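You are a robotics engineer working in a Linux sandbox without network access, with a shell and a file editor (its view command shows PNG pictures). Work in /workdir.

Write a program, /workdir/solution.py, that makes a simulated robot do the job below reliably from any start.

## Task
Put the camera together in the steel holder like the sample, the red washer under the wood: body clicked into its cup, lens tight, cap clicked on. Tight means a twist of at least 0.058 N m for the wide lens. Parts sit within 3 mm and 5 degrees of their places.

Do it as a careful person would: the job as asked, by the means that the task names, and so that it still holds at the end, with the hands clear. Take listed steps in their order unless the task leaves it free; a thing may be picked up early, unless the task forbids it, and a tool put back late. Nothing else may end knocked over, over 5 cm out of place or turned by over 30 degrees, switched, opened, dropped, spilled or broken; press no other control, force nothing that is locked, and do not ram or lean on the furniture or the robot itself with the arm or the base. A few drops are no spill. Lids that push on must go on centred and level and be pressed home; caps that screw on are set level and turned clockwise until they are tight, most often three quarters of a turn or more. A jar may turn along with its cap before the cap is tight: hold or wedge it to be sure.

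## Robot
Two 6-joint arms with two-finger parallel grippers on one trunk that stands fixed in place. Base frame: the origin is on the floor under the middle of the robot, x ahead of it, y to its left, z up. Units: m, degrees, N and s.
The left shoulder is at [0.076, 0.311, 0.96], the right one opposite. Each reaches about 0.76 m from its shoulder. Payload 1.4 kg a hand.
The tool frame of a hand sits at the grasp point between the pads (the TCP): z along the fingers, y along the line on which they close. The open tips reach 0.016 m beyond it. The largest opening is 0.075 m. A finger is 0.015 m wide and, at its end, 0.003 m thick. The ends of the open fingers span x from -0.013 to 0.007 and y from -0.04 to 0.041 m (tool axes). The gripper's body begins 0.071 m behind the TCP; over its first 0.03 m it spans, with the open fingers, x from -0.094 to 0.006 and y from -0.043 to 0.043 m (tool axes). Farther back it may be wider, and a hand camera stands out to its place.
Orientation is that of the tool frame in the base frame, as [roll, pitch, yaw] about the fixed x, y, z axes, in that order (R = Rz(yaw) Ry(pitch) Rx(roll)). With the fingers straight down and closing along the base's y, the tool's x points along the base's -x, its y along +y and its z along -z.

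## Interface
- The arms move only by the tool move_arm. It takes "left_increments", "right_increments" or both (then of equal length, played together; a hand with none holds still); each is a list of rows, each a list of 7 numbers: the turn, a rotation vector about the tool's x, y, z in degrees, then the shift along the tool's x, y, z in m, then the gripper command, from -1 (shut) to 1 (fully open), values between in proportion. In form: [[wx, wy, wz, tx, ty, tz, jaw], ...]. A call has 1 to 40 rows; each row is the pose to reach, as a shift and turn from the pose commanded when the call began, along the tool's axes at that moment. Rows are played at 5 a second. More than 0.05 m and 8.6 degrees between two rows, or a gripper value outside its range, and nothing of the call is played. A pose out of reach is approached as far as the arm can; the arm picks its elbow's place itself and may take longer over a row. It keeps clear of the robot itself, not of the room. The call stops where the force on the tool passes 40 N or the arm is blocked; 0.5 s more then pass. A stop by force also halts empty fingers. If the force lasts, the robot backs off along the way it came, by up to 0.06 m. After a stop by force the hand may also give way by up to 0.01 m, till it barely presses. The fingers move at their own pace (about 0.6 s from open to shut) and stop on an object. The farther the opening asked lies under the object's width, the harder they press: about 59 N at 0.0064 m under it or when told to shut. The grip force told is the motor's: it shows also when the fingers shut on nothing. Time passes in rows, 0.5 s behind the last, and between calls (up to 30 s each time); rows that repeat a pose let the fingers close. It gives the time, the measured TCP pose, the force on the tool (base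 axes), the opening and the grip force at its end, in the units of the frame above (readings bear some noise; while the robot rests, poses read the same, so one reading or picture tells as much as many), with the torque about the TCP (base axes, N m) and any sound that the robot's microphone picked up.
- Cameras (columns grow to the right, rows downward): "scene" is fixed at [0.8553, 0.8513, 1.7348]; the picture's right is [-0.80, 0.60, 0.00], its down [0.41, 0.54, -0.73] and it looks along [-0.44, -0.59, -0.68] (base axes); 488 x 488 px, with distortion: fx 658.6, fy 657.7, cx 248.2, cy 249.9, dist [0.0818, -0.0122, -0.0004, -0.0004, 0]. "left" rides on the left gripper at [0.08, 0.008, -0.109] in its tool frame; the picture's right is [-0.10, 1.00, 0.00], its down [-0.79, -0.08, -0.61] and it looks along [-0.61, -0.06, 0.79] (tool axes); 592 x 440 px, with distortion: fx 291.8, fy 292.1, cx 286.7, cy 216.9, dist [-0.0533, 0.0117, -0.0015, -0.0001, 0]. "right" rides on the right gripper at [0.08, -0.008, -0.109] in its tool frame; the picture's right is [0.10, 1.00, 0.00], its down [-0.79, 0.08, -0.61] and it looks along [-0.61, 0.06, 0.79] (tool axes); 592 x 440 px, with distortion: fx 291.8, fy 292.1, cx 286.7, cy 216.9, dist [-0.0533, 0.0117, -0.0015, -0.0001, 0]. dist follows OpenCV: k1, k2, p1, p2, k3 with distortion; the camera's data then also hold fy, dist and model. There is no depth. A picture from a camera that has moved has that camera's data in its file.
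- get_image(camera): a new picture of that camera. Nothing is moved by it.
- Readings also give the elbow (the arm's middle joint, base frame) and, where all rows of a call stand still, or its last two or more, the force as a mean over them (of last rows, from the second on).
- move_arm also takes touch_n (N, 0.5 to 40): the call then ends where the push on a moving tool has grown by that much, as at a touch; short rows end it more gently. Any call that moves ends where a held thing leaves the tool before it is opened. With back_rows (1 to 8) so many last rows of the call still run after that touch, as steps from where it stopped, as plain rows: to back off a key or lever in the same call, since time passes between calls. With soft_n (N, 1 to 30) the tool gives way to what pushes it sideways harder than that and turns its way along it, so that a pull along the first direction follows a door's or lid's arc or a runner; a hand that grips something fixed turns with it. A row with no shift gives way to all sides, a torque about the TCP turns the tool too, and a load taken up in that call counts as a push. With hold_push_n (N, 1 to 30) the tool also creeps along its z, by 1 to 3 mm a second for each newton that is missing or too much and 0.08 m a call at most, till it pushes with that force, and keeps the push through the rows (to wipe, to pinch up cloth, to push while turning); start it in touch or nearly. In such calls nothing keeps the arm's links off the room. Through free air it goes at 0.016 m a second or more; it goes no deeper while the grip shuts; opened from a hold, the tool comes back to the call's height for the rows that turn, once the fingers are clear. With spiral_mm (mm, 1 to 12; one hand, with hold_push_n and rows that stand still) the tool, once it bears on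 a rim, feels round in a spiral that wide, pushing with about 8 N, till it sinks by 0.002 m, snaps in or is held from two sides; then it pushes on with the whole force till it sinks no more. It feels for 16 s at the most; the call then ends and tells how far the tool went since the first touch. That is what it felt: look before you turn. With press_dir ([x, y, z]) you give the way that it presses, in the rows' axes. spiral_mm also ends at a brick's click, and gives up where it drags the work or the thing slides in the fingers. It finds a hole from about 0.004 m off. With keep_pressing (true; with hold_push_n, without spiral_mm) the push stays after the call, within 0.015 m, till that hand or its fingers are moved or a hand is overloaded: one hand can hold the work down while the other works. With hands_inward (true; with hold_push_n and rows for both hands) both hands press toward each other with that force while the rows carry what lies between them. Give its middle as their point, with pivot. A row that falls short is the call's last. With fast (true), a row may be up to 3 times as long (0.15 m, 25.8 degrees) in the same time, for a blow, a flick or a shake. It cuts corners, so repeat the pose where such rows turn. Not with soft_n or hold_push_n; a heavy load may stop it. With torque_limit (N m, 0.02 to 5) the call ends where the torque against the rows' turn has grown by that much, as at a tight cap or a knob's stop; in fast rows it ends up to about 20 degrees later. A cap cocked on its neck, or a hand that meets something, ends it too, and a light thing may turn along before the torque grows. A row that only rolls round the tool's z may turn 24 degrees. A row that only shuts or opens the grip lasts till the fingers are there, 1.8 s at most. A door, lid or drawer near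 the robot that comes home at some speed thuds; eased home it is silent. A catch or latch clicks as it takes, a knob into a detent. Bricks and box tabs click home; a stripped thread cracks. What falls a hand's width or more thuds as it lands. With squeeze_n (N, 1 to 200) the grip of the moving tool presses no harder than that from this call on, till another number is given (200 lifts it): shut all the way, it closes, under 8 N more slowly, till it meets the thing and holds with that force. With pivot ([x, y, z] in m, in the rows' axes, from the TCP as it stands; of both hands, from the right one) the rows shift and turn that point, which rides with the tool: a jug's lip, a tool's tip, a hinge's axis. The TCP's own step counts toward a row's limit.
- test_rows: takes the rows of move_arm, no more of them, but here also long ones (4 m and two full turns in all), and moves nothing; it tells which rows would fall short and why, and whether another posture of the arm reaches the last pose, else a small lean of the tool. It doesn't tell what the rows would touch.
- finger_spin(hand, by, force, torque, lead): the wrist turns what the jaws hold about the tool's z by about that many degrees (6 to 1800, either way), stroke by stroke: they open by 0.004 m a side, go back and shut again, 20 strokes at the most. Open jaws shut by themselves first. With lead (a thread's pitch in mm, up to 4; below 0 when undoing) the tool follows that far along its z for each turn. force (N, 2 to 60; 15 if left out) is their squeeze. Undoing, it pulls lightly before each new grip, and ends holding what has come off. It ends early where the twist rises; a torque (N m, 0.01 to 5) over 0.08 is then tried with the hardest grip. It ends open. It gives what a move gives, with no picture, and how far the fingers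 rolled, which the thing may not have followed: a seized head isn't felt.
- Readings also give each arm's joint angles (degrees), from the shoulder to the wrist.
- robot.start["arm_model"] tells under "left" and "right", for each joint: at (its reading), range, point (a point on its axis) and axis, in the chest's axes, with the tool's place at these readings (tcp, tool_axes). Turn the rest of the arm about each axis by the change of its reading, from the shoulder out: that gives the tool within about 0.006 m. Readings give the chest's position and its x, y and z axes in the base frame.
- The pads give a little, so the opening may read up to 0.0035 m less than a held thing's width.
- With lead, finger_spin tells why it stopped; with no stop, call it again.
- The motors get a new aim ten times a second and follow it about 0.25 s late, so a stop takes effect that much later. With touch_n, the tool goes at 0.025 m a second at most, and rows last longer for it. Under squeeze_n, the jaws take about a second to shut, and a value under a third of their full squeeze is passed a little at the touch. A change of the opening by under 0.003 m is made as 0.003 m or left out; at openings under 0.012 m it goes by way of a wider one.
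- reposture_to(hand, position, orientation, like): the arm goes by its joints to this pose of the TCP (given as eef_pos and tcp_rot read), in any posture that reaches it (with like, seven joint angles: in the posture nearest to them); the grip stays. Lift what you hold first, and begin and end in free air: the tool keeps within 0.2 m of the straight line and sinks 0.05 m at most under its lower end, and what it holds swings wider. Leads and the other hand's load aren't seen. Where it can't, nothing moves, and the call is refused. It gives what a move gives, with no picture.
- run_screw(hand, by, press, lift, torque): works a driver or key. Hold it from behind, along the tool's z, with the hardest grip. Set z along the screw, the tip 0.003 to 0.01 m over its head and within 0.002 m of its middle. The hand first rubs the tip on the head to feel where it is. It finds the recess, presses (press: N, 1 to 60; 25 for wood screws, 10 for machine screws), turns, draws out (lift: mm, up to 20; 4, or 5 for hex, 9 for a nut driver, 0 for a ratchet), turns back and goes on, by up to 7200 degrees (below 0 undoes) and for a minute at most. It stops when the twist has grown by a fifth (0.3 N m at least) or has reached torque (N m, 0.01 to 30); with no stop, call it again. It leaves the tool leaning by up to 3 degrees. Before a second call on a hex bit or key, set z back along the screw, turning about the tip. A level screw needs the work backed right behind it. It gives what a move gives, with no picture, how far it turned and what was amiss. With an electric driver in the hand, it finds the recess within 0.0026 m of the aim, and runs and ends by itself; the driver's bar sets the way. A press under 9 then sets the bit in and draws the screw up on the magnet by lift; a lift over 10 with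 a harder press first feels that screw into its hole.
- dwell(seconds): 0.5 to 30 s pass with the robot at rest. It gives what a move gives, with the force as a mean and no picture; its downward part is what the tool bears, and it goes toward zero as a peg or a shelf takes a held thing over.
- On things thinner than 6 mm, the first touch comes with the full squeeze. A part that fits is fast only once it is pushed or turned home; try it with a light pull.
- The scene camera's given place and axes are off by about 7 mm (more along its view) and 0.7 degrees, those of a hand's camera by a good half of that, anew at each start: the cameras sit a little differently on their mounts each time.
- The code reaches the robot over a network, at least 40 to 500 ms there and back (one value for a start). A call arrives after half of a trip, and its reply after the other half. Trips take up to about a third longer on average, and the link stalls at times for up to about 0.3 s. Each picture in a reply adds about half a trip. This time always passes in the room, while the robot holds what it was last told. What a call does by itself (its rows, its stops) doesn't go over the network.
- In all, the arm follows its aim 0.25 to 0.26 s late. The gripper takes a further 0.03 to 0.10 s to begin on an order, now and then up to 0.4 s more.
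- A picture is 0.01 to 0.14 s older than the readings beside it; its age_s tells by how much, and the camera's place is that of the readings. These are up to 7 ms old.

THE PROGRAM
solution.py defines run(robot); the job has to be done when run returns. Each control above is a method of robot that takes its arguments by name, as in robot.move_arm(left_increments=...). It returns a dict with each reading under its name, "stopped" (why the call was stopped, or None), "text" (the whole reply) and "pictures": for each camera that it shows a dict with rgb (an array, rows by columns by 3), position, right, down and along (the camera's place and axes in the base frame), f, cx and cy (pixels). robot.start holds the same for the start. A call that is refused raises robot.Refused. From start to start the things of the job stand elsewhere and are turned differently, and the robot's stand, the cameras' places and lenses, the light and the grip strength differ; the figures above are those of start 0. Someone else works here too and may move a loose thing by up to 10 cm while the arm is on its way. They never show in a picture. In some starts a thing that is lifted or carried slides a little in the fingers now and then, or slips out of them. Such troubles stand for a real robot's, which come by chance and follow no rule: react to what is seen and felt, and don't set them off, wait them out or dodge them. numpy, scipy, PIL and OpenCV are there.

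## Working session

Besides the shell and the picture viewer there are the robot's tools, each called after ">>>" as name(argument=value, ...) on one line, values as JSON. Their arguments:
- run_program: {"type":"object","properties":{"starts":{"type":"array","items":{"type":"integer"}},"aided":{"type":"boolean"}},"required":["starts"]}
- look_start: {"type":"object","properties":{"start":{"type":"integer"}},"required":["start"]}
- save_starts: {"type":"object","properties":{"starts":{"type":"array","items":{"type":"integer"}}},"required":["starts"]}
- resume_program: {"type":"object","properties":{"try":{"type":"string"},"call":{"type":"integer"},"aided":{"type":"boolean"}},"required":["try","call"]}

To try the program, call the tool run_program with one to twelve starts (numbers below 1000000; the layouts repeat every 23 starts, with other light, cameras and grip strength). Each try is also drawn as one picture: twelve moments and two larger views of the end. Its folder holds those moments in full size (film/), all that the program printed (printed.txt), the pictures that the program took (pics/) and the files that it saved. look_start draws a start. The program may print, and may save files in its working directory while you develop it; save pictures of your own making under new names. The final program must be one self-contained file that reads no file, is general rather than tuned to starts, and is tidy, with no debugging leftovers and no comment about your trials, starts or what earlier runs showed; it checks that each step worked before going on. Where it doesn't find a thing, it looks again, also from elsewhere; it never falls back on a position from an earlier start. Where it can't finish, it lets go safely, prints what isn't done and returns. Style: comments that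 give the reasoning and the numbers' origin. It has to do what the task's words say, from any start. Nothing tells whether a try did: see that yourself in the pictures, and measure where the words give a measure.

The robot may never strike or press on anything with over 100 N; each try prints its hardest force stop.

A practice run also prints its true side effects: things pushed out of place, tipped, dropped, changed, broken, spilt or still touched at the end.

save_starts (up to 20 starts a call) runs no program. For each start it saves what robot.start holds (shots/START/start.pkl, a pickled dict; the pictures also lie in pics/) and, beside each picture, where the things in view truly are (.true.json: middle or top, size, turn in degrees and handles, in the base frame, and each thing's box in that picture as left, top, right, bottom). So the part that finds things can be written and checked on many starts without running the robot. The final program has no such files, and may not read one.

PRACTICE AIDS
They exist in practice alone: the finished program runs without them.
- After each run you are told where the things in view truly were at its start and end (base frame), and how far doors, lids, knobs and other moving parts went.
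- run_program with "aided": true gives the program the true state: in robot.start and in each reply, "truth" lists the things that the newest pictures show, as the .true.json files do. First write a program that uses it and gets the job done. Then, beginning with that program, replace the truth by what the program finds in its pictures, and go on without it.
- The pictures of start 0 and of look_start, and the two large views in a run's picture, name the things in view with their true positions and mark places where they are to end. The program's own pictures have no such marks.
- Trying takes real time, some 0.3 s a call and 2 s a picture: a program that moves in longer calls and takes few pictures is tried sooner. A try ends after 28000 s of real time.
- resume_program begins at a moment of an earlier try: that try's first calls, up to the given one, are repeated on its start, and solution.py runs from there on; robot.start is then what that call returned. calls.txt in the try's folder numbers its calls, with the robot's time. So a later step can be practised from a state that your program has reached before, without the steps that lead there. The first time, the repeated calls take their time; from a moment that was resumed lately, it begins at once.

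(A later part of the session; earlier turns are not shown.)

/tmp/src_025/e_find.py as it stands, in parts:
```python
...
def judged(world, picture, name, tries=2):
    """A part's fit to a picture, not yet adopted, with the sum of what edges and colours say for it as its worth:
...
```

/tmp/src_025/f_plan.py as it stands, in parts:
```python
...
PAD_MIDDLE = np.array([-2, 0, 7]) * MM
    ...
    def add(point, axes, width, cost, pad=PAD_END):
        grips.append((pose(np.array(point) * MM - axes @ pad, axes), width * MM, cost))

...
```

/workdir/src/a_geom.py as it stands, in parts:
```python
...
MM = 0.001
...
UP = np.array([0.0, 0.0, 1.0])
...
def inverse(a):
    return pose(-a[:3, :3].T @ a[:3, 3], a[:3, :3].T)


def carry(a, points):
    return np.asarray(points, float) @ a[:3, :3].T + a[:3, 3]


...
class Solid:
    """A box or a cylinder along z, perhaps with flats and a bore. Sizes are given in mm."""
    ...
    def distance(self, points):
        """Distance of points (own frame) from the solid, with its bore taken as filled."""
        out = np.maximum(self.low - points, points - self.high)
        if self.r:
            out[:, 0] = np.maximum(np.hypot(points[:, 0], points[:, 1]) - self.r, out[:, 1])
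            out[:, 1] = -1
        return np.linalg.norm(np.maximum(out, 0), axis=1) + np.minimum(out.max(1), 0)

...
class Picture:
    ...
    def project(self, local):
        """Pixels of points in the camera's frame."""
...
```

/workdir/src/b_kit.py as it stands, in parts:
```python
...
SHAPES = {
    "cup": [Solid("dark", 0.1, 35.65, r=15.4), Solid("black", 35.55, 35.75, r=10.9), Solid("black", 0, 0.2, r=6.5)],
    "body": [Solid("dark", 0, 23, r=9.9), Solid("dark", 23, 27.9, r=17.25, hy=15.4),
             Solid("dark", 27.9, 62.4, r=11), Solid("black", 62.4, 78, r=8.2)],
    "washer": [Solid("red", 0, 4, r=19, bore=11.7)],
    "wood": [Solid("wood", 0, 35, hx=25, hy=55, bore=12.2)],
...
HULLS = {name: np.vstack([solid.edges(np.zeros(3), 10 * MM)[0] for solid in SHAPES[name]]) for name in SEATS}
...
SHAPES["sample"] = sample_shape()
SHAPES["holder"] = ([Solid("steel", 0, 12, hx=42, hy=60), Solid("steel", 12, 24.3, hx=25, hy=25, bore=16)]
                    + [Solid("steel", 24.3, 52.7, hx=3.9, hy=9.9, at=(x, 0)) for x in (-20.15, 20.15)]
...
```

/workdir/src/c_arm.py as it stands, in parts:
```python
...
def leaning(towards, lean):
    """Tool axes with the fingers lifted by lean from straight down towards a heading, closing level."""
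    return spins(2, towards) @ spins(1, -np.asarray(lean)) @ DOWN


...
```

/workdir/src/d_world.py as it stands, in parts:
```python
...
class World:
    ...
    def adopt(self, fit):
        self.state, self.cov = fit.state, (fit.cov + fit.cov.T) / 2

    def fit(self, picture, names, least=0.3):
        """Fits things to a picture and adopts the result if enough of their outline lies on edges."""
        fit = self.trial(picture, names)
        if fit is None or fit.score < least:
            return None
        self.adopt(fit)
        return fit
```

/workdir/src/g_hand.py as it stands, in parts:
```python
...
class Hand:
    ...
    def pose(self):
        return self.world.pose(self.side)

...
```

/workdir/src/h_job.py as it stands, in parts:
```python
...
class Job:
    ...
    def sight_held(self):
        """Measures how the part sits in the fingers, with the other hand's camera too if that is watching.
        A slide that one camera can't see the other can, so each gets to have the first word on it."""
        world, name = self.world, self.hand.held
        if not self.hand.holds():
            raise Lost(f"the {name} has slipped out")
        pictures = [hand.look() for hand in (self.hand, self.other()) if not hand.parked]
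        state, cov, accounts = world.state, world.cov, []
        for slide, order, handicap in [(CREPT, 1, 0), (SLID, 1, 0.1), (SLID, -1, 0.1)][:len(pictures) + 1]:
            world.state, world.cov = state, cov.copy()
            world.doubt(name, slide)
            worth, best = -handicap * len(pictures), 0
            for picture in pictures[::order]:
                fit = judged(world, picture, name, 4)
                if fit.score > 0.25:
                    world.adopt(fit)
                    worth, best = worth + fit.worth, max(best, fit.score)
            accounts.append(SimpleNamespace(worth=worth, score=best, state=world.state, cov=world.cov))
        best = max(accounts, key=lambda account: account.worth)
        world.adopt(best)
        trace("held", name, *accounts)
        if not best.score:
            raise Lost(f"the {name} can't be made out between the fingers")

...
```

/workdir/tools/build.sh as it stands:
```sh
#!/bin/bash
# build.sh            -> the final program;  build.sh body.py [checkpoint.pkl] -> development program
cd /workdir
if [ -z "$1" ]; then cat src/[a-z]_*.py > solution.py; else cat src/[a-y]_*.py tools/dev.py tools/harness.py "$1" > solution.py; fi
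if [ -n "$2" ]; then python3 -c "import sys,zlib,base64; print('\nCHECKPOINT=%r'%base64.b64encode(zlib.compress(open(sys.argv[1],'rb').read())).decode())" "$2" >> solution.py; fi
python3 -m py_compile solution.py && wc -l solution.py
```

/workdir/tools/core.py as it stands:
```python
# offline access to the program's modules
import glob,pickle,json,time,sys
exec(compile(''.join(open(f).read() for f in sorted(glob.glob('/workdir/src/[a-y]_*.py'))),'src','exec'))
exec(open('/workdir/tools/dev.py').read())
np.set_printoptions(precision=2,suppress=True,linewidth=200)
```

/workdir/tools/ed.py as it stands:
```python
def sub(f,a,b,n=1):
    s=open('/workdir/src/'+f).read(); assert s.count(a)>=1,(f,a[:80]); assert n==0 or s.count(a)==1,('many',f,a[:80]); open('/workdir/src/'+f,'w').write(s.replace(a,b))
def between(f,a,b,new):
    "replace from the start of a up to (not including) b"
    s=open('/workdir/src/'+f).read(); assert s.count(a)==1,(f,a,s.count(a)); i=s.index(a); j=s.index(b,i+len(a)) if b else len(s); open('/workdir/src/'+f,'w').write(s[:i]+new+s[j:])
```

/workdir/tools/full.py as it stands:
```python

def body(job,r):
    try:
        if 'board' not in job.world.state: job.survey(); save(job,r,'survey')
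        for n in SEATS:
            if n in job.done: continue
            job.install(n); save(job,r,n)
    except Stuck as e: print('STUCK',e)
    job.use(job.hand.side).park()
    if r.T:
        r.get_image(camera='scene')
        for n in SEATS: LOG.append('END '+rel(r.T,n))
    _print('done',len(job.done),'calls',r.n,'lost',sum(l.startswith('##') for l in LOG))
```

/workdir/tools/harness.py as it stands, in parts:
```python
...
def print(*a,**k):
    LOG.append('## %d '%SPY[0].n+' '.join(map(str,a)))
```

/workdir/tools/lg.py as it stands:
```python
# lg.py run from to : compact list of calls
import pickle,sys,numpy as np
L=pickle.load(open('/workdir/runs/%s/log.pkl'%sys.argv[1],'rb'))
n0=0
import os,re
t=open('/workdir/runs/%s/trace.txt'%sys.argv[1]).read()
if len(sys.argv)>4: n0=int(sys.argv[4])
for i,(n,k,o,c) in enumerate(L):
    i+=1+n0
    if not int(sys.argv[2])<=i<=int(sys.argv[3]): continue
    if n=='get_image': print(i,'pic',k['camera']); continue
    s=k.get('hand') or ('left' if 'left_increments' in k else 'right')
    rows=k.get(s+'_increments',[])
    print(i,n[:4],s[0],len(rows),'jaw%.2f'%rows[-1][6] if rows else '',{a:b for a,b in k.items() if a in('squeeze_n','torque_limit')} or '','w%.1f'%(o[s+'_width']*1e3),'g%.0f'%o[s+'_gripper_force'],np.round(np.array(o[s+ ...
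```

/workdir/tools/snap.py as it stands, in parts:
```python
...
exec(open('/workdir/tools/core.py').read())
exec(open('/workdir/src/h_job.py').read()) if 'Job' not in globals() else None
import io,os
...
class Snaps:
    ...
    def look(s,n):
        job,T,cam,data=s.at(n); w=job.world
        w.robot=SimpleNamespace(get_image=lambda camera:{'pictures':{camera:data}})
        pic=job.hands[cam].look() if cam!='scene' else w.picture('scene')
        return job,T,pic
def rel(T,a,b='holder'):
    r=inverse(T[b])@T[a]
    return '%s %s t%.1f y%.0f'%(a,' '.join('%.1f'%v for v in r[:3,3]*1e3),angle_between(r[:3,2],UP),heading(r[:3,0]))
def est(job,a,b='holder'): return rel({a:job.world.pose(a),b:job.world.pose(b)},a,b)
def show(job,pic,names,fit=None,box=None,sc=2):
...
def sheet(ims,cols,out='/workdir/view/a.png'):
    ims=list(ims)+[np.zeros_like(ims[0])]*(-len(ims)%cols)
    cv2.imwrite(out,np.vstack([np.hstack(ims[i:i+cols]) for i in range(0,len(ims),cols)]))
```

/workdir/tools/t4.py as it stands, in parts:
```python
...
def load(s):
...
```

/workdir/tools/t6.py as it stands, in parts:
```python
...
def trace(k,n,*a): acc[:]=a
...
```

View /workdir/view/a.png

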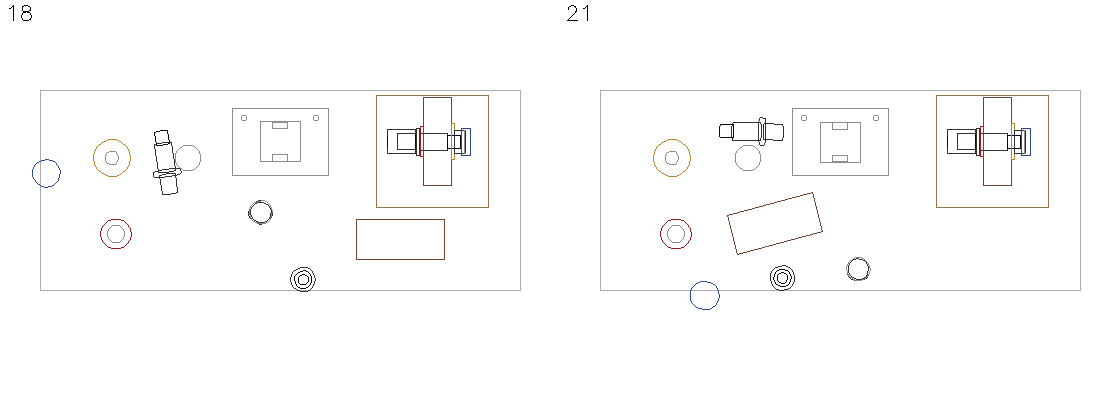

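```bash
cd /workdir; python3 - <<'E'
exec(open('/workdir/tools/ed.py').read())
between('f_plan.py','        # Round the barrel; the thread','    elif name == "wood":','''        # Round the barrel, or round the plug to get it away from a neighbour; the thread is too thin to hold it by.
        # Either way the pads keep 2.5 mm from the flange.
        pad = np.array([(x, 0, z) for z in range(-14, 17, 2) for x in np.linspace(7, z * 0.85 - 18.5, 16)]) * MM
        for height, width, cost in [(46, 22, 0), (54, 22, 0.1), (12, 19.8, 1), (8, 19.8, 1.3)]:
            for towards, lean in itertools.product(range(-180, 0, 10), [*range(55, 145, 5), *range(-140, -50, 10)]):
                points = (pad - PAD_MIDDLE + [0, width / 2 * MM, 0]) @ leaning(towards, lean).T + height * MM * UP
                if SHAPES[name][1].distance(points).min() > 2.5 * MM:
                    add((0, 0, height), leaning(towards, lean), width, cost, PAD_MIDDLE)
''')
E
cat > /tmp/t4s.sh <<'E'
export OMP_NUM_THREADS=1; cd /workdir; (python3 tools/t4.py 0 1 2 3 4 5 6 7 8 9 10 11 > /tmp/o1 2>&1 &  python3 tools/t4.py 12 13 14 15 16 17 18 19 20 21 22 > /tmp/o2 2>&1; wait)
cat /tmp/o1 /tmp/o2 | grep -v '  no ' | grep -v '^  cap' | awk '/^==/{printf "\n%s:",$2; next} {n=split($0,a,"|"); printf " %s",$1; for(i=2;i<=n;i++){split(a[i],b," "); printf " %s%s%s",b[1],b[2],b[4]}; if($0~/NONE/) printf " NONE"; printf " %s;",$NF}'
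E
bash /tmp/t4s.sh; grep -A3 -E '== (18|21)' /tmp/o2 | grep body
```

```text
0:
1: wood rc9.1z19 rc1.6z18 2.0s;
2: body lc7.4z44 lc0.6z42 3.0s;
3: body lc7.9z47 lc0.6z42 2.1s;
4: body lc8.8z47 rc0.7z43 1.1s; wood rc9.2z16 rc1.7z18 2.2s; plate lc11.5z7 rc3.2z7 4.9s;
5: body lc7.5z47 lc0.7z42 2.9s; wood rc9.9z19 rc2.1z18 2.4s;
6: cup rc10.6z27 lc1.6z27 20.2s; wood rc9.6z19 rc2.1z18 2.2s;
7: body lc6.4z50 0.2s;
8:
9: wood rc9.4z16 rc1.7z18 2.0s;
10: wood rc9.5z16 rc1.8z18 2.2s;
11: body lc7.7z44 lc0.7z42 3.1s;
12: wood rc8.9z19 rc1.6z18 2.2s;
13:
14: body lc8.7z54 lc0.8z43 3.0s; wood rc10.4z16 lc1.6z18 1.9s;
15:
16:
17: body lc8.4z44 lc0.6z42 3.4s;
18: body lc8.8z8 lc0.7z43 3.6s;
19: body lc8.8z56 lc0.6z42 3.4s; wood lc9.4z16 lc1.7z18 2.2s;
20: wood rc10.5z16 lc3.0z18 2.1s;
21: body rc11.3z7 rc0.6z42 1.7s; wood rc9.1z16 rc1.6z18 2.1s;
22: cup lc10.3z27 lc1.5z27 12.7s; body lc7.6z43 0.3s; wood lc9.3z16 lc1.8z18 2.1s;  body   | l c8.8 w20 z8 take h  +8 l 33 put h-105 l 33 | l c0.7 w22 z43 take h +75 l 27 put h  +0 l 70 3.6s
  body   | r c11.3 w20 z7 take h +42 l 36 put h +58 l 36 | r c0.6 w22 z42 take h -75 l 32 put h  +0 l 65 1.7s
```

```bash
cd /workdir; tools/build.sh tools/full.py
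```

```text
2072 solution.py
```

>>> run_program(starts=[2,4,8,18], aided=true)

```text
start 2: the program ran to its end; ended at 1597 s after 617 calls; force stops 0; side effects: none; picture: runs/030_start2/film.png
truly, at the start (base frame, m): grooved cup middle [0.379, 0.032, 0.776], turned -14.0 degrees; red washer middle [0.44, 0.215, 0.767], turned -90.0 degrees; door piece middle [0.425, -0.093, 0.775], turned -80.0 degrees; brass plate middle [0.535, 0.22, 0.767], turned -90.0 degrees; camera body middle [0.436, 0.042, 0.772], turned 48.0 degrees; wide lens middle [0.557, 0.286, 0.766], turned 173.0 degrees; lens cap middle [0.451, 0.161, 0.764], turned -2.0 degrees; white kit board middle [0.495, 0.01, 0.766], turned -90.0 degrees; camera sample middle [0.543, -0.18, 0.788], turned -90.0 degrees; camera holder middle [0.555, 0.01, 0.795], turned -90.0 degrees; left mouse button middle [0.637, 0.419, 0.763], turned to -0.0 degrees (shut 0.0, open 2.0)
truly, at the end (base frame, m): door piece middle [0.555, 0.008, 0.833], turned -89.0 degrees; brass plate middle [0.555, 0.008, 0.852], turned -48.0 degrees; wide lens middle [0.556, 0.009, 0.862], turned 103.0 degrees; lens cap middle [0.556, 0.008, 0.87], turned -7.0 degrees; camera sample middle [0.543, -0.18, 0.788], turned -90.0 degrees
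truly, parts that move: left mouse button turns from 0 (shut) to 2 (open) degrees: -0 at the start, -0 to -0 on the way, -0 at the end; right mouse button turns from 0 (shut) to 2 (open) degrees: -0 at the start, -0 to -0 on the way, -0 at the end; down arrow key slides from 0 (shut) to 2 (open) mm: -0 at the start, -0 to -0 on the way, -0 at the end; left arrow key slides from 0 (shut) to 2 (open) mm: -0 at the start, -0 to -0 on the way, -0 at the end; right control key slides from 0 (shut) to 2 (open) mm: -0 at the start, -0 to -0 on the way, -0 at the end; scroll wheel turns from 0 (shut) to 360 (open) degrees: -0 at the start, -0 to -0 on the way, -0 at the end; camera antenna turns from 0 (shut) to 90 (open) degrees: 1.3 at the start, 1.3 to 1.3 on the way, 1.3 at the end; focus ring turns from 0 (shut) to 120 (open) degrees: 60 at the start, 60 to 60 on the way, 60 at the end
done 6 calls 617 lost 3

start 4: the program ran to its end; ended at 764 s after 302 calls; force stops 0; side effects: dc cup is still touched; picture: runs/030_start4/film.png
truly, at the start (base frame, m): grooved cup middle [0.546, 0.191, 0.776], turned 11.0 degrees; red washer middle [0.54, 0.115, 0.767], turned -90.0 degrees; door piece middle [0.498, -0.329, 0.775], turned -133.0 degrees; brass plate middle [0.635, 0.12, 0.767], turned -90.0 degrees; camera body middle [0.594, 0.191, 0.772], turned -49.0 degrees; wide lens middle [0.482, -0.026, 0.766], turned -16.0 degrees; lens cap middle [0.485, 0.04, 0.764], turned 83.0 degrees; white kit board middle [0.595, -0.09, 0.766], turned -90.0 degrees; camera holder middle [0.655, -0.09, 0.795], turned -90.0 degrees; camera sample middle [0.643, -0.28, 0.788], turned -90.0 degrees
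truly, at the end (base frame, m): grooved cup middle [0.255, -0.435, 0.965], turned -77.0 degrees; red washer middle [0.54, 0.115, 0.767], turned -90.0 degrees; door piece middle [0.498, -0.329, 0.775], turned -133.0 degrees; brass plate middle [0.635, 0.12, 0.767], turned -90.0 degrees; camera body middle [0.594, 0.191, 0.772], turned -49.0 degrees; wide lens middle [0.482, -0.026, 0.766], turned -16.0 degrees; lens cap middle [0.485, 0.04, 0.764], turned 83.0 degrees
truly, parts that move: left mouse button turns from 0 (shut) to 2 (open) degrees: -0 at the start, -0 to -0 on the way, -0 at the end; right mouse button turns from 0 (shut) to 2 (open) degrees: -0 at the start, -0 to -0 on the way, -0 at the end; camera antenna turns from 0 (shut) to 90 (open) degrees: 1.3 at the start, 1.3 to 1.3 on the way, 1.3 at the end; right control key slides from 0 (shut) to 2 (open) mm: -0 at the start, -0 to -0 on the way, -0 at the end; right alt key slides from 0 (shut) to 2 (open) mm: -0 at the start, -0 to -0 on the way, -0 at the end; scroll wheel turns from 0 (shut) to 360 (open) degrees: -0 at the start, -0 to -0 on the way, -0 at the end; down arrow key slides from 0 (shut) to 2 (open) mm: -0 at the start, -0 to -0 on the way, -0 at the end; left arrow key slides from 0 (shut) to 2 (open) mm: -0 at the start, -0 to -0 on the way, -0 at the end
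done 0 calls 302 lost 13

start 8: the program ran to its end; ended at 1210 s after 495 calls; force stops 0; side effects: none; picture: runs/030_start8/film.png
truly, at the start (base frame, m): grooved cup middle [0.455, 0.204, 0.776], turned 47.0 degrees; red washer middle [0.39, 0.115, 0.767], turned -90.0 degrees; door piece middle [0.383, -0.24, 0.775], turned -90.0 degrees; brass plate middle [0.485, 0.12, 0.767], turned -90.0 degrees; camera body middle [0.386, 0.179, 0.772], turned -160.0 degrees; wide lens middle [0.322, -0.141, 0.766], turned 43.0 degrees; lens cap middle [0.322, -0.314, 0.764], turned -165.0 degrees; camera sample middle [0.493, -0.28, 0.788], turned -90.0 degrees; white kit board middle [0.445, -0.09, 0.766], turned -90.0 degrees; camera holder middle [0.505, -0.09, 0.795], turned -90.0 degrees; left mouse button middle [0.587, 0.319, 0.763], turned to -0.0 degrees (shut 0.0, open 2.0); left control key middle [0.604, 0.508, 0.759], slid to -0.0 (shut 0.0, open 0.002); function key middle [0.612, 0.491, 0.759], slid to -0.0 (shut 0.0, open 0.002); right mouse button middle [0.607, 0.332, 0.763], turned to -0.0 degrees (shut 0.0, open 2.0); menu key middle [0.62, 0.474, 0.759], slid to -0.0 (shut 0.0, open 0.002); left alt key middle [0.629, 0.454, 0.759], slid to -0.0 (shut 0.0, open 0.002)
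truly, at the end (base frame, m): grooved cup middle [0.505, -0.09, 0.788], turned -3.0 degrees; door piece middle [0.504, -0.09, 0.833], turned -92.0 degrees; brass plate middle [0.505, -0.091, 0.852], turned -64.0 degrees; camera body middle [0.505, -0.09, 0.823], turned 86.0 degrees; wide lens middle [0.505, -0.09, 0.863], turned 59.0 degrees; lens cap middle [0.505, -0.09, 0.869], turned -23.0 degrees; camera sample middle [0.493, -0.28, 0.788], turned -90.0 degrees; left mouse button middle [0.587, 0.319, 0.763], turned to -0.0 degrees (shut 0.0, open 2.0); computer mouse middle [0.612, 0.3, 0.762], turned 120.0 degrees
truly, parts that move: left mouse button turns from 0 (shut) to 2 (open) degrees: -0 at the start, -0 to -0 on the way, -0 at the end; left control key slides from 0 (shut) to 2 (open) mm: -0 at the start, -0 to -0 on the way, -0 at the end; function key slides from 0 (shut) to 2 (open) mm: -0 at the start, -0 to -0 on the way, -0 at the end; right mouse button turns from 0 (shut) to 2 (open) degrees: -0 at the start, -0 to -0 on the way, -0 at the end; menu key slides from 0 (shut) to 2 (open) mm: -0 at the start, -0 to -0 on the way, -0 at the end; left alt key slides from 0 (shut) to 2 (open) mm: -0 at the start, -0 to -0 on the way, -0 at the end; left shift key slides from 0 (shut) to 2 (open) mm: -0 at the start, -0 to -0 on the way, -0 at the end; letter z key slides from 0 (shut) to 2 (open) mm: -0 at the start, -0 to -0 on the way, -0 at the end
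done 7 calls 495 lost 4

start 18: the program ran to its end; ended at 1359 s after 556 calls; force stops 0; side effects: none; picture: runs/030_start18/film.png
truly, at the start (base frame, m): grooved cup middle [0.383, -0.019, 0.776], turned 91.0 degrees; red washer middle [0.44, 0.215, 0.767], turned -90.0 degrees; door piece middle [0.433, -0.14, 0.775], turned -90.0 degrees; brass plate middle [0.535, 0.22, 0.767], turned -90.0 degrees; camera body middle [0.53, 0.153, 0.772], turned 98.0 degrees; wide lens middle [0.467, 0.034, 0.766], turned -7.0 degrees; lens cap middle [0.516, 0.302, 0.764], turned 158.0 degrees; camera sample middle [0.543, -0.18, 0.788], turned -90.0 degrees; white kit board middle [0.495, 0.01, 0.766], turned -90.0 degrees; camera holder middle [0.555, 0.01, 0.795], turned -90.0 degrees
truly, at the end (base frame, m): grooved cup middle [0.555, 0.01, 0.788], turned 132.0 degrees; door piece middle [0.555, 0.01, 0.833], turned -89.0 degrees; brass plate middle [0.555, 0.01, 0.852], turned -174.0 degrees; wide lens middle [0.555, 0.01, 0.862], turned 6.0 degrees; lens cap middle [0.555, 0.01, 0.868], turned 107.0 degrees; camera sample middle [0.543, -0.18, 0.788], turned -90.0 degrees; left mouse button middle [0.637, 0.419, 0.763], turned to -0.0 degrees (shut 0.0, open 2.0); scroll wheel middle [0.644, 0.431, 0.764], turned to -0.0 degrees (shut 0.0, open 360.0)
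truly, parts that move: left mouse button turns from 0 (shut) to 2 (open) degrees: -0 at the start, -0 to -0 on the way, -0 at the end; scroll wheel turns from 0 (shut) to 360 (open) degrees: -0 at the start, -0 to -0 on the way, -0 at the end; right mouse button turns from 0 (shut) to 2 (open) degrees: -0 at the start, -0 to -0 on the way, -0 at the end; down arrow key slides from 0 (shut) to 2 (open) mm: -0 at the start, -0 to -0 on the way, -0 at the end; right control key slides from 0 (shut) to 2 (open) mm: -0 at the start, -0 to -0 on the way, -0 at the end; camera antenna turns from 0 (shut) to 90 (open) degrees: 1.3 at the start, 1.3 to 1.3 on the way, 1.3 at the end; focus ring turns from 0 (shut) to 120 (open) degrees: 60 at the start, 60 to 60 on the way, 60 at the end; power bank button slides from 0 (shut) to 2 (open) mm: -0 at the start, -0 to -0 on the way, -0 at the end
done 7 calls 556 lost 3
```

```bash
cd /workdir; cat > tools/sm.sh <<'E'
#!/bin/bash
# summary of a batch: sm.sh 030
for d in /workdir/runs/$1_start*; do echo "== $(basename $d)"; grep -E '^##|^END|Traceback|Error' $d/trace.txt | grep -v '^## [0-9]*    !' | cut -c1-${2:-90} | awk '/^END/{printf "%s | ",substr($0,5); e=1; next} {print} END{if(e)print ""}'
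awk '$2=="gate"{k=$3 $4; if(!(k in c))o[++n]=k; c[k]++} $2=="plan"{p=p" "$3"@"$1} END{for(i=1;i<=n;i++) if(c[o[i]]>1) printf "%s:%d ",o[i],c[o[i]]; print "|"p}' $d/trace.txt; done
E
chmod +x tools/sm.sh; tools/sm.sh 030
```

```text
== 030_start18
## 18 cup: the cup isn't where it was
## 246 wood: the wood has slid in the fingers
## 253 wood: the wood has slid in the fingers
cup 0.0 0.0 12.0 t0 y132 | body 0.0 0.0 25.6 t0 y89 | washer 0.0 0.0 53.0 t0 y-69 | wood 0.0 0.0 57.5 t0 y1 | plate 0.0 0.0 92.0 t0 y-174 | lens 0.0 0.0 95.7 t0 y6 | cap 0.0 0.0 104.0 t0 y107 | 
cup24.3:2 washer87.5:5 wood104:2 wood87.5:2 wood74:3 lens104:3 cap113:2 | cup@15 cup@21 body@99 body@120 washer@172 wood@235 wood@248 wood@255 plate@314 lens@343 cap@509
== 030_start2
## 112 body: the body has slid in the fingers
## 279 lens: the lens has slid in the fingers
## 614 STUCK the cap couldn't be fitted
cup 0.0 -1.0 12.0 t0 y-41 | body 0.0 -1.0 25.6 t0 y89 | washer 0.0 -1.0 53.0 t0 y-81 | wood -1.0 -2.0 57.5 t0 y1 | plate -1.0 -2.0 92.0 t0 y-48 | lens 0.0 -1.0 95.7 t0 y103 | cap 0.0 -2.0 106.0 t0 y-7 | 
cup53:3 cup24.3:2 wood87.5:2 | cup@15 body@91 body@114 washer@146 wood@191 plate@236 lens@263 lens@281 cap@409
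== 030_start4
## 58 cup: the cup has slid in the fingers
## 67 cup: the cup has slid in the fingers
## 98 cup: the cup has slid in the fingers
## 107 cup: the cup has slid in the fingers
## 137 cup: the cup has slid in the fingers
## 155 cup: the cup has slid in the fingers
## 217 cup: the cup has slid in the fingers
## 226 cup: the cup has slid in the fingers
## 255 cup: the cup has slid in the fingers
## 264 cup: the cup has slid in the fingers
## 288 cup: the cup has slid in the fingers
## 297 cup: the cup has slid in the fingers
## 297 STUCK the cup couldn't be fitted
cup -384.7 -341.5 198.3 t61 y-77 | body -31.5 306.7 18.8 t97 y-49 | washer -115.0 205.0 7.0 t0 y-90 | wood -157.0 -239.0 -0.5 t0 y-43 | plate -20.0 210.0 7.0 t0 y-90 | lens -173.0 64.0 -0.3 t0 y-16 | cap -170.0 130.0 0.0 t0 y83 | 
cup53:6 cup24.3:2 | cup@13 cup@60 cup@69 cup@100 cup@109 cup@139 cup@157 cup@219 cup@228 cup@257 cup@266 cup@290
== 030_start8
## 94 body: stopped in row 16 (left hand): the held thing left the tool; the commanded pos
## 218 wood: the wood can't be made out between the fingers
## 245 wood: the wood has slid in the fingers
## 259 wood: the wood isn't where it was
cup 0.0 0.0 12.0 t0 y-3 | body 0.0 0.0 25.6 t0 y86 | washer 0.0 -1.0 53.0 t0 y-18 | wood -1.0 0.0 57.5 t0 y-2 | plate 0.0 -1.0 92.0 t0 y-64 | lens 0.0 0.0 96.7 t0 y59 | cap 0.0 0.0 105.0 t0 y-23 | 
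cup24.3:2 body29.7:2 wood104:3 | cup@13 body@79 body@100 washer@156 wood@207 wood@220 wood@247 wood@257 wood@262 plate@302 lens@338 cap@444
```

```bash
cd /workdir; sed -n 1,200p runs/030_start4/trace.txt | awk '$1<=112 || $1=="##"&&$2<112' | cut -c1-140 | sed 's/ s0\.[0-9]*//g'
```

```text
13 plan cup right final c2.0 w31 take(h37 l60) put(h0 l60)
15 take cup [w1.48 i1.00] T: -109.0 281.0 0.0 t0 y11 E: -106.6 282.0 0.3 t1 y-0
17 take cup [w1.43 i1.00] T: -109.0 281.0 0.0 t0 y11 E: -106.4 282.1 0.4 t0 y-0
19 take cup [w1.52 i1.00] T: -109.0 281.0 0.0 t0 y11 E: -107.3 282.8 0.3 t0 y0
22 held cup [w1.45] [w1.36] T: -109.0 280.0 20.0 t0 y11 E: -108.2 281.8 20.5 t0 y37
23 watch 4.1 -73.1
27 held cup [w3.00] [w2.80] [w2.79] T: 1.1 0.3 62.0 t1 y-26 E: 1.3 0.6 62.4 t1 y0
31 held cup [w2.90] [w2.70] [w2.71] T: 1.0 0.0 57.0 t0 y-26 E: 1.1 0.4 57.6 t1 y0
34 held cup [w2.85] [w2.64] [w2.60] T: 0.1 -0.7 50.0 t1 y-26 E: -0.3 -0.3 50.2 t1 y0
34 gate cup 53 50.2 T: 0.1 -0.7 50.0 t1 y-26 E: -0.3 -0.3 50.2 t1 y0
39 held cup [w2.69] [w2.49] [w2.22] T: 0.1 2.3 27.0 t1 y-27 E: 1.4 1.8 27.5 t1 y-0
42 held cup [w2.83] [w2.57] [w2.33] T: 0.0 0.0 27.0 t0 y-26 E: 1.2 0.1 26.1 t3 y0
50 held cup [w2.63] [w1.38] [w1.94] T: 0.3 -0.4 29.0 t2 y-26 E: 2.6 -0.4 29.2 t1 y0
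58 held cup [w1.59] [w1.38] [w2.01] T: 0.3 1.6 29.0 t2 y-26 E: 2.7 1.2 24.8 t5 y-0
## 58 cup: the cup has slid in the fingers
60 plan cup right final c0.9 w30 take(h1 l61) put(h-0 l57)
63 watch 3.8 -73.2
67 held cup [w1.72] [w2.83] [w2.81] T: -0.6 0.8 65.0 t3 y-26 E: -3.0 0.3 65.8 t3 y0
## 67 cup: the cup has slid in the fingers
69 plan cup right final c1.6 w30 take(h0 l57) put(h0 l60)
72 watch 3.9 -73.3
76 held cup [w2.98] [w2.79] [w2.80] T: -1.0 -1.0 59.0 t0 y-26 E: -1.6 -0.6 59.1 t1 y-0
80 held cup [w2.91] [w2.71] [w2.72] T: 2.0 0.0 57.0 t0 y-26 E: 1.5 0.1 57.6 t0 y0
85 held cup [w2.94] [w2.73] [w2.74] T: 1.0 0.0 56.0 t0 y-26 E: 1.1 0.5 56.9 t1 y-0
88 held cup [w2.77] [w2.57] [w2.61] T: 0.0 0.0 49.0 t0 y-26 E: -0.6 -0.2 49.9 t1 y-0
88 gate cup 53 49.9 T: 0.0 0.0 49.0 t0 y-26 E: -0.6 -0.2 49.9 t1 y-0
94 held cup [w1.56] [w1.36] [w2.15] T: 0.1 0.3 28.0 t1 y-26 E: 3.1 -0.0 24.7 t5 y0
98 held cup [w0.92] [w1.36] [w2.06] T: 0.4 1.8 32.0 t3 y-27 E: 2.4 0.9 23.8 t4 y-1
## 98 cup: the cup has slid in the fingers
100 plan cup right final c0.7 w30 take(h-1 l57) put(h0 l53)
103 watch 3.9 -73.3
107 held cup [w1.74] [w2.72] [w1.62] T: -0.0 2.0 68.1 t7 y-26 E: -3.7 0.2 69.1 t6 y-0
## 107 cup: the cup has slid in the fingers
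109 plan cup right final c1.6 w30 take(h0 l53) put(h1 l59)
112 watch 4.2 -73.3
## 137 cup: the cup has slid in the fingers
## 155 cup: the cup has slid in the fingers
## 217 cup: the cup has slid in the fingers
## 226 cup: the cup has slid in the fingers
## 255 cup: the cup has slid in the fingers
## 264 cup: the cup has slid in the fingers
## 288 cup: the cup has slid in the fingers
## 297 cup: the cup has slid in the fingers
## 297 STUCK the cup couldn't be fitted
```

```bash
cd /workdir; awk '$1>=405 && $1<480' runs/030_start2/trace.txt | grep -v held | cut -c1-140 | head -30; grep -E 'stroke|inspect (lens|cap)' runs/030_start8/trace.txt | tail -8 | cut -c1-150;  grep -E 'stroke' runs/030_start18/trace.txt | tail -3 | cut -c1-150; grep -E 'stroke' runs/030_start2/trace.txt | tail -3 | cut -c1-150
```

```text
407 stroke 1256.7 None T: 0.0 -1.0 95.7 t0 y100 E: -0.7 -0.4 96.5 t0 y0
409 inspect lens [w1.69] [ 0.2  0.1 -0.4  0.   0.   0. ] T: 0.0 -1.0 95.7 t0 y100 E: -0.7 -0.4 97.2 t0 y-1
409 plan cap right final c5.3 w35 take(h45 l50) put(h38 l50)
414 take cap [w1.61 s0.67 i1.00] T: -104.0 151.0 0.0 t0 y-2 E: -104.3 151.2 0.4 t1 y1
416 take cap [w1.58 s0.69 i1.00] T: -104.0 151.0 0.0 t0 y-2 E: -104.1 151.3 0.4 t1 y1
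418 take cap [w1.22 s0.50 i1.00] T: -104.0 151.0 0.0 t0 y-2 E: -103.7 151.5 0.5 t1 y1
423 watch 40.2 -50.4
435 gate cap 113 109.7 T: -1.0 -0.9 109.0 t1 y-11 E: -0.9 -0.4 109.7 t1 y38
439 inspect cap [w1.64] [ 0.2 -0.4  1.2  0.   0.  -0. ] T: 0.0 -1.0 106.0 t0 y-10 E: 0.1 -0.6 106.1 t0 y-0
452 press 10
453 press 14
454 press 18
455 press 22
456 press 26
459 inspect cap [w1.69] [-0.2 -0.2  1.5  0.   0.   0. ] T: 0.0 -1.0 106.0 t0 y-9 E: -0.6 -1.0 106.8 t0 y0
471 press 10
472 press 14
473 press 18
474 press 22
475 press 26
478 inspect cap [w1.70] [ 0.2 -0.4  1.   0.   0.  -0. ] T: 0.0 -1.0 106.0 t0 y-8 E: -0.4 -1.1 106.6 t0 y1
416 stroke 721.9 None T: 0.0 -1.0 96.7 t0 y-38 E: -0.1 -0.1 97.2 t0 y-0
424 stroke 811.8 None T: 0.0 0.0 96.7 t0 y-127 E: 0.0 -0.3 97.0 t0 y-0
430 stroke 901.1 None T: 0.0 0.0 96.7 t0 y144 E: 0.0 0.0 96.9 t0 y-0
436 stroke 941.8 stopped in row 16 (right hand): the torque grew by the amoun T: 0.0 0.0 96.7 t0 y103 E: -0.2 -0.1 96.9 t0 y-1
441 stroke 986.6 None T: 0.0 -1.0 96.7 t0 y59 E: -0.0 -0.0 96.8 t0 y1
444 inspect lens [w1.69] [ 0.2  0.5 -0.7  0.   0.  -0. ] T: 0.0 -1.0 96.7 t0 y59 E: -0.3 -0.4 96.9 t0 y-1
478 inspect cap [w1.76] [-0.1  0.4  0.6  0.   0.  -0. ] T: 0.0 0.0 106.0 t0 y-23 E: -0.5 -0.0 106.0 t0 y-1
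493 inspect cap [w1.80] [-0.3  0.1 -0.3  0.   0.  -0. ] T: 0.0 0.0 105.0 t0 y-23 E: -0.7 -0.7 105.5 t0 y-1
491 stroke 1170.6 None T: 0.0 0.0 95.7 t0 y5 E: -0.4 0.4 96.5 t0 y-1
498 stroke 1201.5 stopped in row 12 (left hand): the torque grew by the amount T: 0.0 0.0 95.7 t0 y5 E: -0.3 0.3 96.5 t0 y-1
506 stroke 1215.6 stopped in row 8 (left hand): the torque grew by the amount  T: 0.0 0.0 95.7 t0 y5 E: -0.2 0.1 96.5 t0 y-0
391 stroke 1168.2 None T: 0.0 -1.0 95.7 t0 y101 E: -0.8 -0.5 96.7 t0 y-0
399 stroke 1212.4 None T: 0.0 -1.0 95.7 t0 y101 E: -0.9 -0.6 96.7 t0 y0
407 stroke 1256.7 None T: 0.0 -1.0 95.7 t0 y100 E: -0.7 -0.4 96.5 t0 y0
```

```bash
cd /workdir; cat > tools/v.py <<'E'
# v.py RUN name call call ... : pictures with the outline of the estimate before the fit
exec(open('/workdir/tools/snap.py').read())
S=Snaps(sys.argv[1]); name=sys.argv[2]; ims=[]
for n in map(int,sys.argv[3:]):
    job,T,pic=S.look(n); w=job.world
    if name in w.state:
        f=judged(w,pic,name); print(n,pic.camera,'w%.2f s%.2f i%.2f'%(f.worth,f.score,f.in_sight),'T',rel(T,name) if name in T else '','E',est(job,name))
        c=pic.project(carry(inverse(w.pose(pic.camera))@w.pose(name),HULLS[name])).mean(0)
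    else: f=None; c=pic.project(carry(inverse(w.pose(pic.camera)),[T[name][:3,3]]))[0]
    ims.append(show(job,pic,[name] if f else ['holder'],f,np.r_[c-[75,65],c+[75,65]],sc=2.6))
sheet(ims,min(len(ims),3))
E
export OMP_NUM_THREADS=1; python3 tools/v.py 030_start4 cup 41 49 93 42 50 94
```

```text
41 right camera w1.54 s0.66 i0.37 T cup 0.0 0.0 27.0 t0.0 y-26 E cup 0.4 0.0 26.6 t1.5 y0
49 right camera w1.58 s0.70 i0.41 T cup 0.3 -0.4 29.0 t2.0 y-26 E cup 2.1 -0.4 29.1 t0.7 y0
93 right camera w1.56 s0.70 i0.39 T cup 0.1 0.3 28.0 t1.0 y-26 E cup 0.3 -0.1 28.0 t0.4 y0
42 left camera w1.32 s0.41 i0.64 T cup 0.0 0.0 27.0 t0.0 y-26 E cup 0.2 0.0 26.6 t1.6 y0
50 left camera w0.97 s0.16 i0.67 T cup 0.3 -0.4 29.0 t2.0 y-26 E cup 1.9 -0.4 29.1 t0.9 y0
94 left camera w1.09 s0.16 i0.61 T cup 0.1 0.3 28.0 t1.0 y-26 E cup 0.2 -0.1 28.0 t0.5 y0
```

View /workdir/view/a.png

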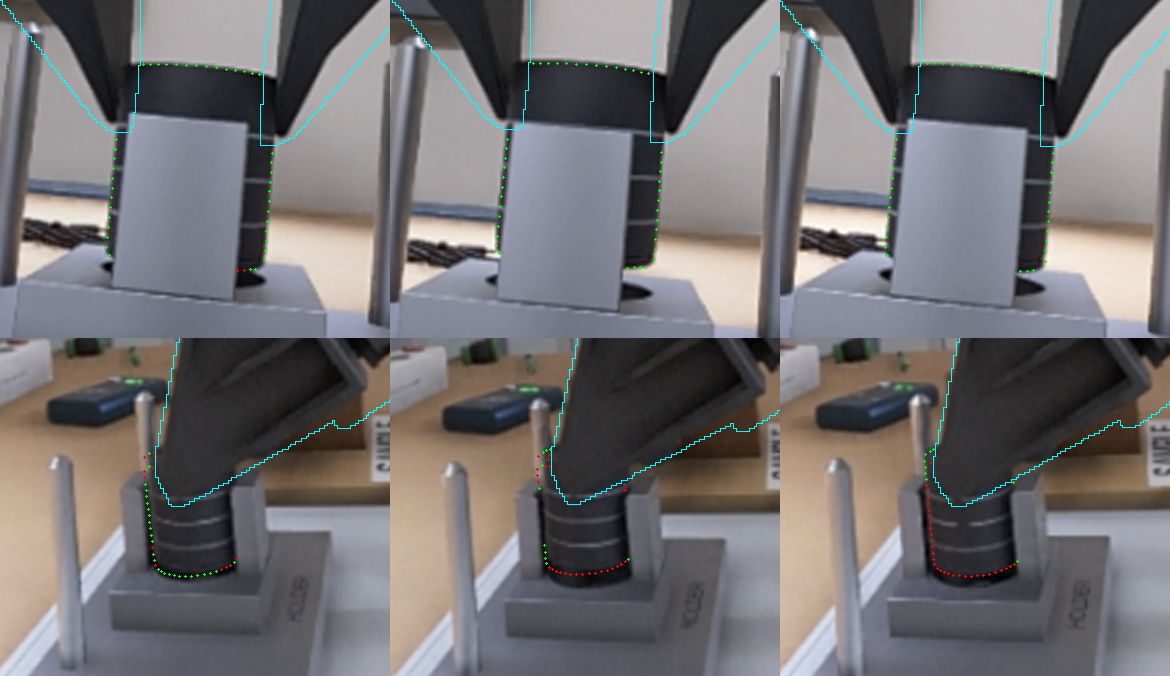

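```bash
cd /workdir; python3 - <<'E'
exec(open('/workdir/tools/ed.py').read())
sub('h_job.py','''                fit = judged(world, picture, name, 4)
                if fit.score > 0.25:
                    world.adopt(fit)
                    worth, best = worth + fit.worth, max(best, fit.score)
''','''                fit = judged(world, picture, name, 4)
                worth += fit.worth
                if fit.score > 0.3:
                    world.adopt(fit)
                    best = max(best, fit.score)
''')
sub('b_kit.py','Solid("steel", 12, 24.3, hx=25, hy=25, bore=16)]','Solid("steel", 12, 24.3, hx=25, hy=25),\n                     Solid("black", 24.2, 24.35, r=16)]')
E
export OMP_NUM_THREADS=1; python3 tools/t6.py 030_start4 cup -v | head -14; python3 tools/lg.py 030_start2 440 459 | cut -c1-150; python3 - <<'E'
import pickle
for run,rng in (('030_start2',range(450,457)),('030_start18',range(535,556)),('030_start8',range(480,492))):
    L=pickle.load(open('/workdir/runs/%s/log.pkl'%run,'rb'))
    for i in rng:
        n,k,o,c=L[i]
        if n=='move_arm':
            s='left' if 'left_increments' in k else 'right'; r=k[s+'_increments']
            if len(r)>=8 and max(abs(x[5]) for x in r)>.02 and abs(r[-1][5])<.01: print(run,i+1,s,len(r),o[s+'_joint angles'],'snap' in o['text'],o['stopped'])
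E
```

```text
cup 49 mean [ 0.42 -0.21  0.56] sd [1.5  0.56 0.41] slid 8 t0.7
    26 [0.17 0.34 0.4  1.09 1.  ] [3.   2.8  2.79]
    30 [0.13 0.37 0.57 1.18 0.  ] [2.9  2.7  2.71]
    33 [-0.44  0.42  0.22  0.55  1.  ] [2.85 2.65 2.6 ]
    38 [ 1.61 -0.53  1.17  1.53  1.  ] [2.86 2.58 1.08]
    41 [ 0.15  0.04 -0.38  1.55  0.  ] [2.69 2.63 0.95]
    49 [2.1  0.12 1.27 4.23 2.  ] [2.65 2.62 2.66]
    57 [ 2.82 -0.46  1.23  5.63  2.  ] [2.6  2.62 1.11]
    66 [-2.39 -0.58  0.74  3.18  3.  ] [1.72 2.82 2.8 ]
    75 [-0.62  0.38  0.04  0.83  0.  ] [3.   2.79 2.77]
    79 [-0.45  0.13  0.55  0.28  0.  ] [2.91 2.71 2.72]
    84 [0.07 0.53 0.93 0.62 0.  ] [2.94 2.73 2.74]
    87 [-0.61 -0.23  0.98  1.21  0.  ] [2.76 2.57 2.6 ]
    93 [ 1.18 -0.39  0.12  0.4   1.  ] [2.83 2.72 1.02]
440 move r 22 jaw0.13  w42.3 g0 [ 501.4 -283.6  937.5] [1.3, 20.5, 0.0, 92.2, 37.8, 87.2, -1.7] 
441 move r 22 jaw0.13  w42.3 g0 [ 266.1 -444.   985.5] [-35.0, 4.9, 0.0, 98.2, 76.8, 89.9, 0.1] 
442 move l 16 jaw1.00  w75.0 g0 [549.5   3.  923.1] [31.6, 46.2, 0.0, 57.9, 38.8, 91.8, 2.0] 
443 move l 2 jaw-1.00 {'squeeze_n': 20} w0.0 g0 [550.3   2.6 923.7] [31.6, 46.2, 0.0, 57.8, 38.7, 91.8, 2.0] 
444 pic left
445 move l 13 jaw-1.00  w0.0 g0 [550.6   3.5 901.2] [31.6, 46.7, 0.0, 61.9, 34.2, 92.0, 2.1] 
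446 pic left
447 move l 9 jaw-1.00  w0.0 g0 [551.2   5.2 900.4] [31.5, 46.6, 0.0, 62.4, 33.9, 92.1, 1.6] 
448 move l 10 jaw-1.00  w0.0 g0 [549.8   3.3 900.9] [31.6, 46.5, 0.0, 62.5, 33.9, 92.2, 2.7] 
449 move l 10 jaw-1.00  w0.0 g0 [551.5   2.9 903.6] [31.7, 46.1, 0.0, 62.8, 33.2, 92.3, 1.9] 
450 move l 9 jaw-1.00  w0.0 g0 [550.5   4.2 901.7] [31.6, 45.9, 0.0, 63.7, 32.7, 92.2, 1.5] 
451 move l 10 jaw-1.00  w0.0 g0 [551.    6.  902.8] [31.3, 46.1, 0.0, 62.7, 33.8, 91.8, 1.8] 
452 move l 8 jaw-1.00  w0.0 g0 [549.9   7.1 900.5] [31.3, 46.2, 0.0, 62.9, 34.0, 91.8, 1.8] 
453 move l 8 jaw-1.00  w0.0 g0 [550.6   6.8 900.4] [31.2, 46.3, 0.0, 62.7, 34.0, 91.8, 1.8] 
454 move l 8 jaw-1.00  w0.0 g0 [550.4   5.6 900.9] [31.4, 46.4, 0.0, 62.6, 34.0, 91.8, 1.8] 
455 move l 14 jaw-1.00  w0.0 g0 [549.8   4.9 902.9] [31.5, 46.2, 0.0, 62.5, 34.1, 91.9, 1.8] 
456 move l 14 jaw-1.00  w0.0 g0 [548.7   5.5 900.8] [31.5, 46.1, 0.0, 63.1, 33.8, 91.9, 1.8] 
457 move l 14 jaw-1.00  w0.0 g0 [542.   10.6 937.6] [31.4, 43.3, 0.0, 59.4, 40.4, 91.8, 1.8] 
458 move l 2 jaw1.00  w74.5 g0 [541.9  10.4 937.5] [31.4, 43.4, 0.0, 59.4, 40.4, 91.9, 1.8] 
459 pic left
030_start2 452 left 8 [31.3, 46.2, 0.0, 62.9, 34.0, 91.8, 1.8] False None
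030_start2 453 left 8 [31.2, 46.3, 0.0, 62.7, 34.0, 91.8, 1.8] False None
030_start2 454 left 8 [31.4, 46.4, 0.0, 62.6, 34.0, 91.8, 1.8] False None
030_start2 455 left 14 [31.5, 46.2, 0.0, 62.5, 34.1, 91.9, 1.8] False None
030_start2 456 left 14 [31.5, 46.1, 0.0, 63.1, 33.8, 91.9, 1.8] False None
030_start18 548 left 8 [30.8, 49.0, 0.0, 58.9, 36.7, 91.7, 2.8] False None
030_start18 549 left 8 [30.9, 49.1, 0.0, 58.8, 36.6, 91.7, 2.8] True None
030_start18 550 left 8 [30.7, 49.0, 0.0, 59.4, 35.5, 91.6, 2.9] False None
030_start8 488 right 8 [25.4, 45.5, 0.0, 60.9, 55.5, 91.3, 2.5] False None
030_start8 489 right 8 [25.4, 45.7, 0.0, 60.8, 55.5, 91.3, 2.5] True None
030_start8 490 right 8 [25.3, 45.7, 0.0, 60.8, 55.5, 91.3, 2.5] False None
```

```bash
cd /workdir; python3 tools/lg.py 030_start18 538 548 | grep pic; export OMP_NUM_THREADS=1; cat > /tmp/t.py <<'E'
exec(open('/workdir/tools/snap.py').read())
ims=[]
for run,n in (('030_start2',446),('030_start2',459),('030_start18',int(sys.argv[1]))):
    S=Snaps(run); n=min(S.calls,key=lambda c:abs(c-n)); job,T,pic=S.look(n); w=job.world
    tip=carry(inverse(w.pose('holder'))@job.hand.pose(),np.array([6,0,15.5])*MM)*1e3
    print(run,n,'tip',tip,rel(T,'cap'),rel(T,'lens'),rel(T,'body'),'holder',T['holder'][:3,3]*1e3)
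    c=pic.project(carry(inverse(w.pose(pic.camera)),[T['cap'][:3,3]]))[0]
    ims.append(show(job,pic,['lens'],None,np.r_[c-[75,75],c+[75,55]],sc=2.6))
sheet(ims,3)
E
python3 /tmp/t.py 544; grep -E 'inspect cap' runs/030_start2/trace.txt | cut -c1-130 | tail -4
```

```text
538 pic left
543 pic left
545 pic left
030_start2 446 tip [ -0.09  -1.62 119.66] cap 0.0 -1.0 106.0 t0.0 y-10 lens 0.0 -1.0 95.7 t0.0 y100 body 0.0 -1.0 25.6 t0.0 y86 holder [555.  10. 758.]
030_start2 459 tip [ -9.18   5.45 156.27] cap 0.0 -1.0 106.0 t0.0 y-9 lens 0.0 -1.0 95.7 t0.0 y101 body 0.0 -1.0 25.6 t0.0 y87 holder [555.  10. 758.]
030_start18 543 tip [  0.17  -0.51 143.44] cap 0.0 1.0 106.0 t0.0 y106 lens 0.0 0.0 95.7 t0.0 y5 body 0.0 0.0 25.6 t0.0 y87 holder [555.  10. 758.]
568 inspect cap [w1.69] [ 0.1 -0.4  0.8  0.   0.   0. ] T: 1.0 -1.0 106.0 t0 y-8 E: -0.9 -0.8 107.2 t0 y1
582 inspect cap [w1.69] [ 0.1 -0.4  0.8  0.   0.  -0. ] T: 0.0 -1.0 106.0 t0 y-7 E: -0.9 -0.7 107.2 t0 y1
596 inspect cap [w1.69] [ 0.1 -0.4  0.8  0.   0.  -0. ] T: 0.0 -2.0 106.0 t0 y-7 E: -0.9 -0.7 107.3 t0 y1
614 inspect cap [w1.67] [ 0.1 -0.5  0.8  0.   0.   0. ] T: 0.0 -2.0 106.0 t0 y-7 E: -0.9 -0.9 107.3 t0 y1
```

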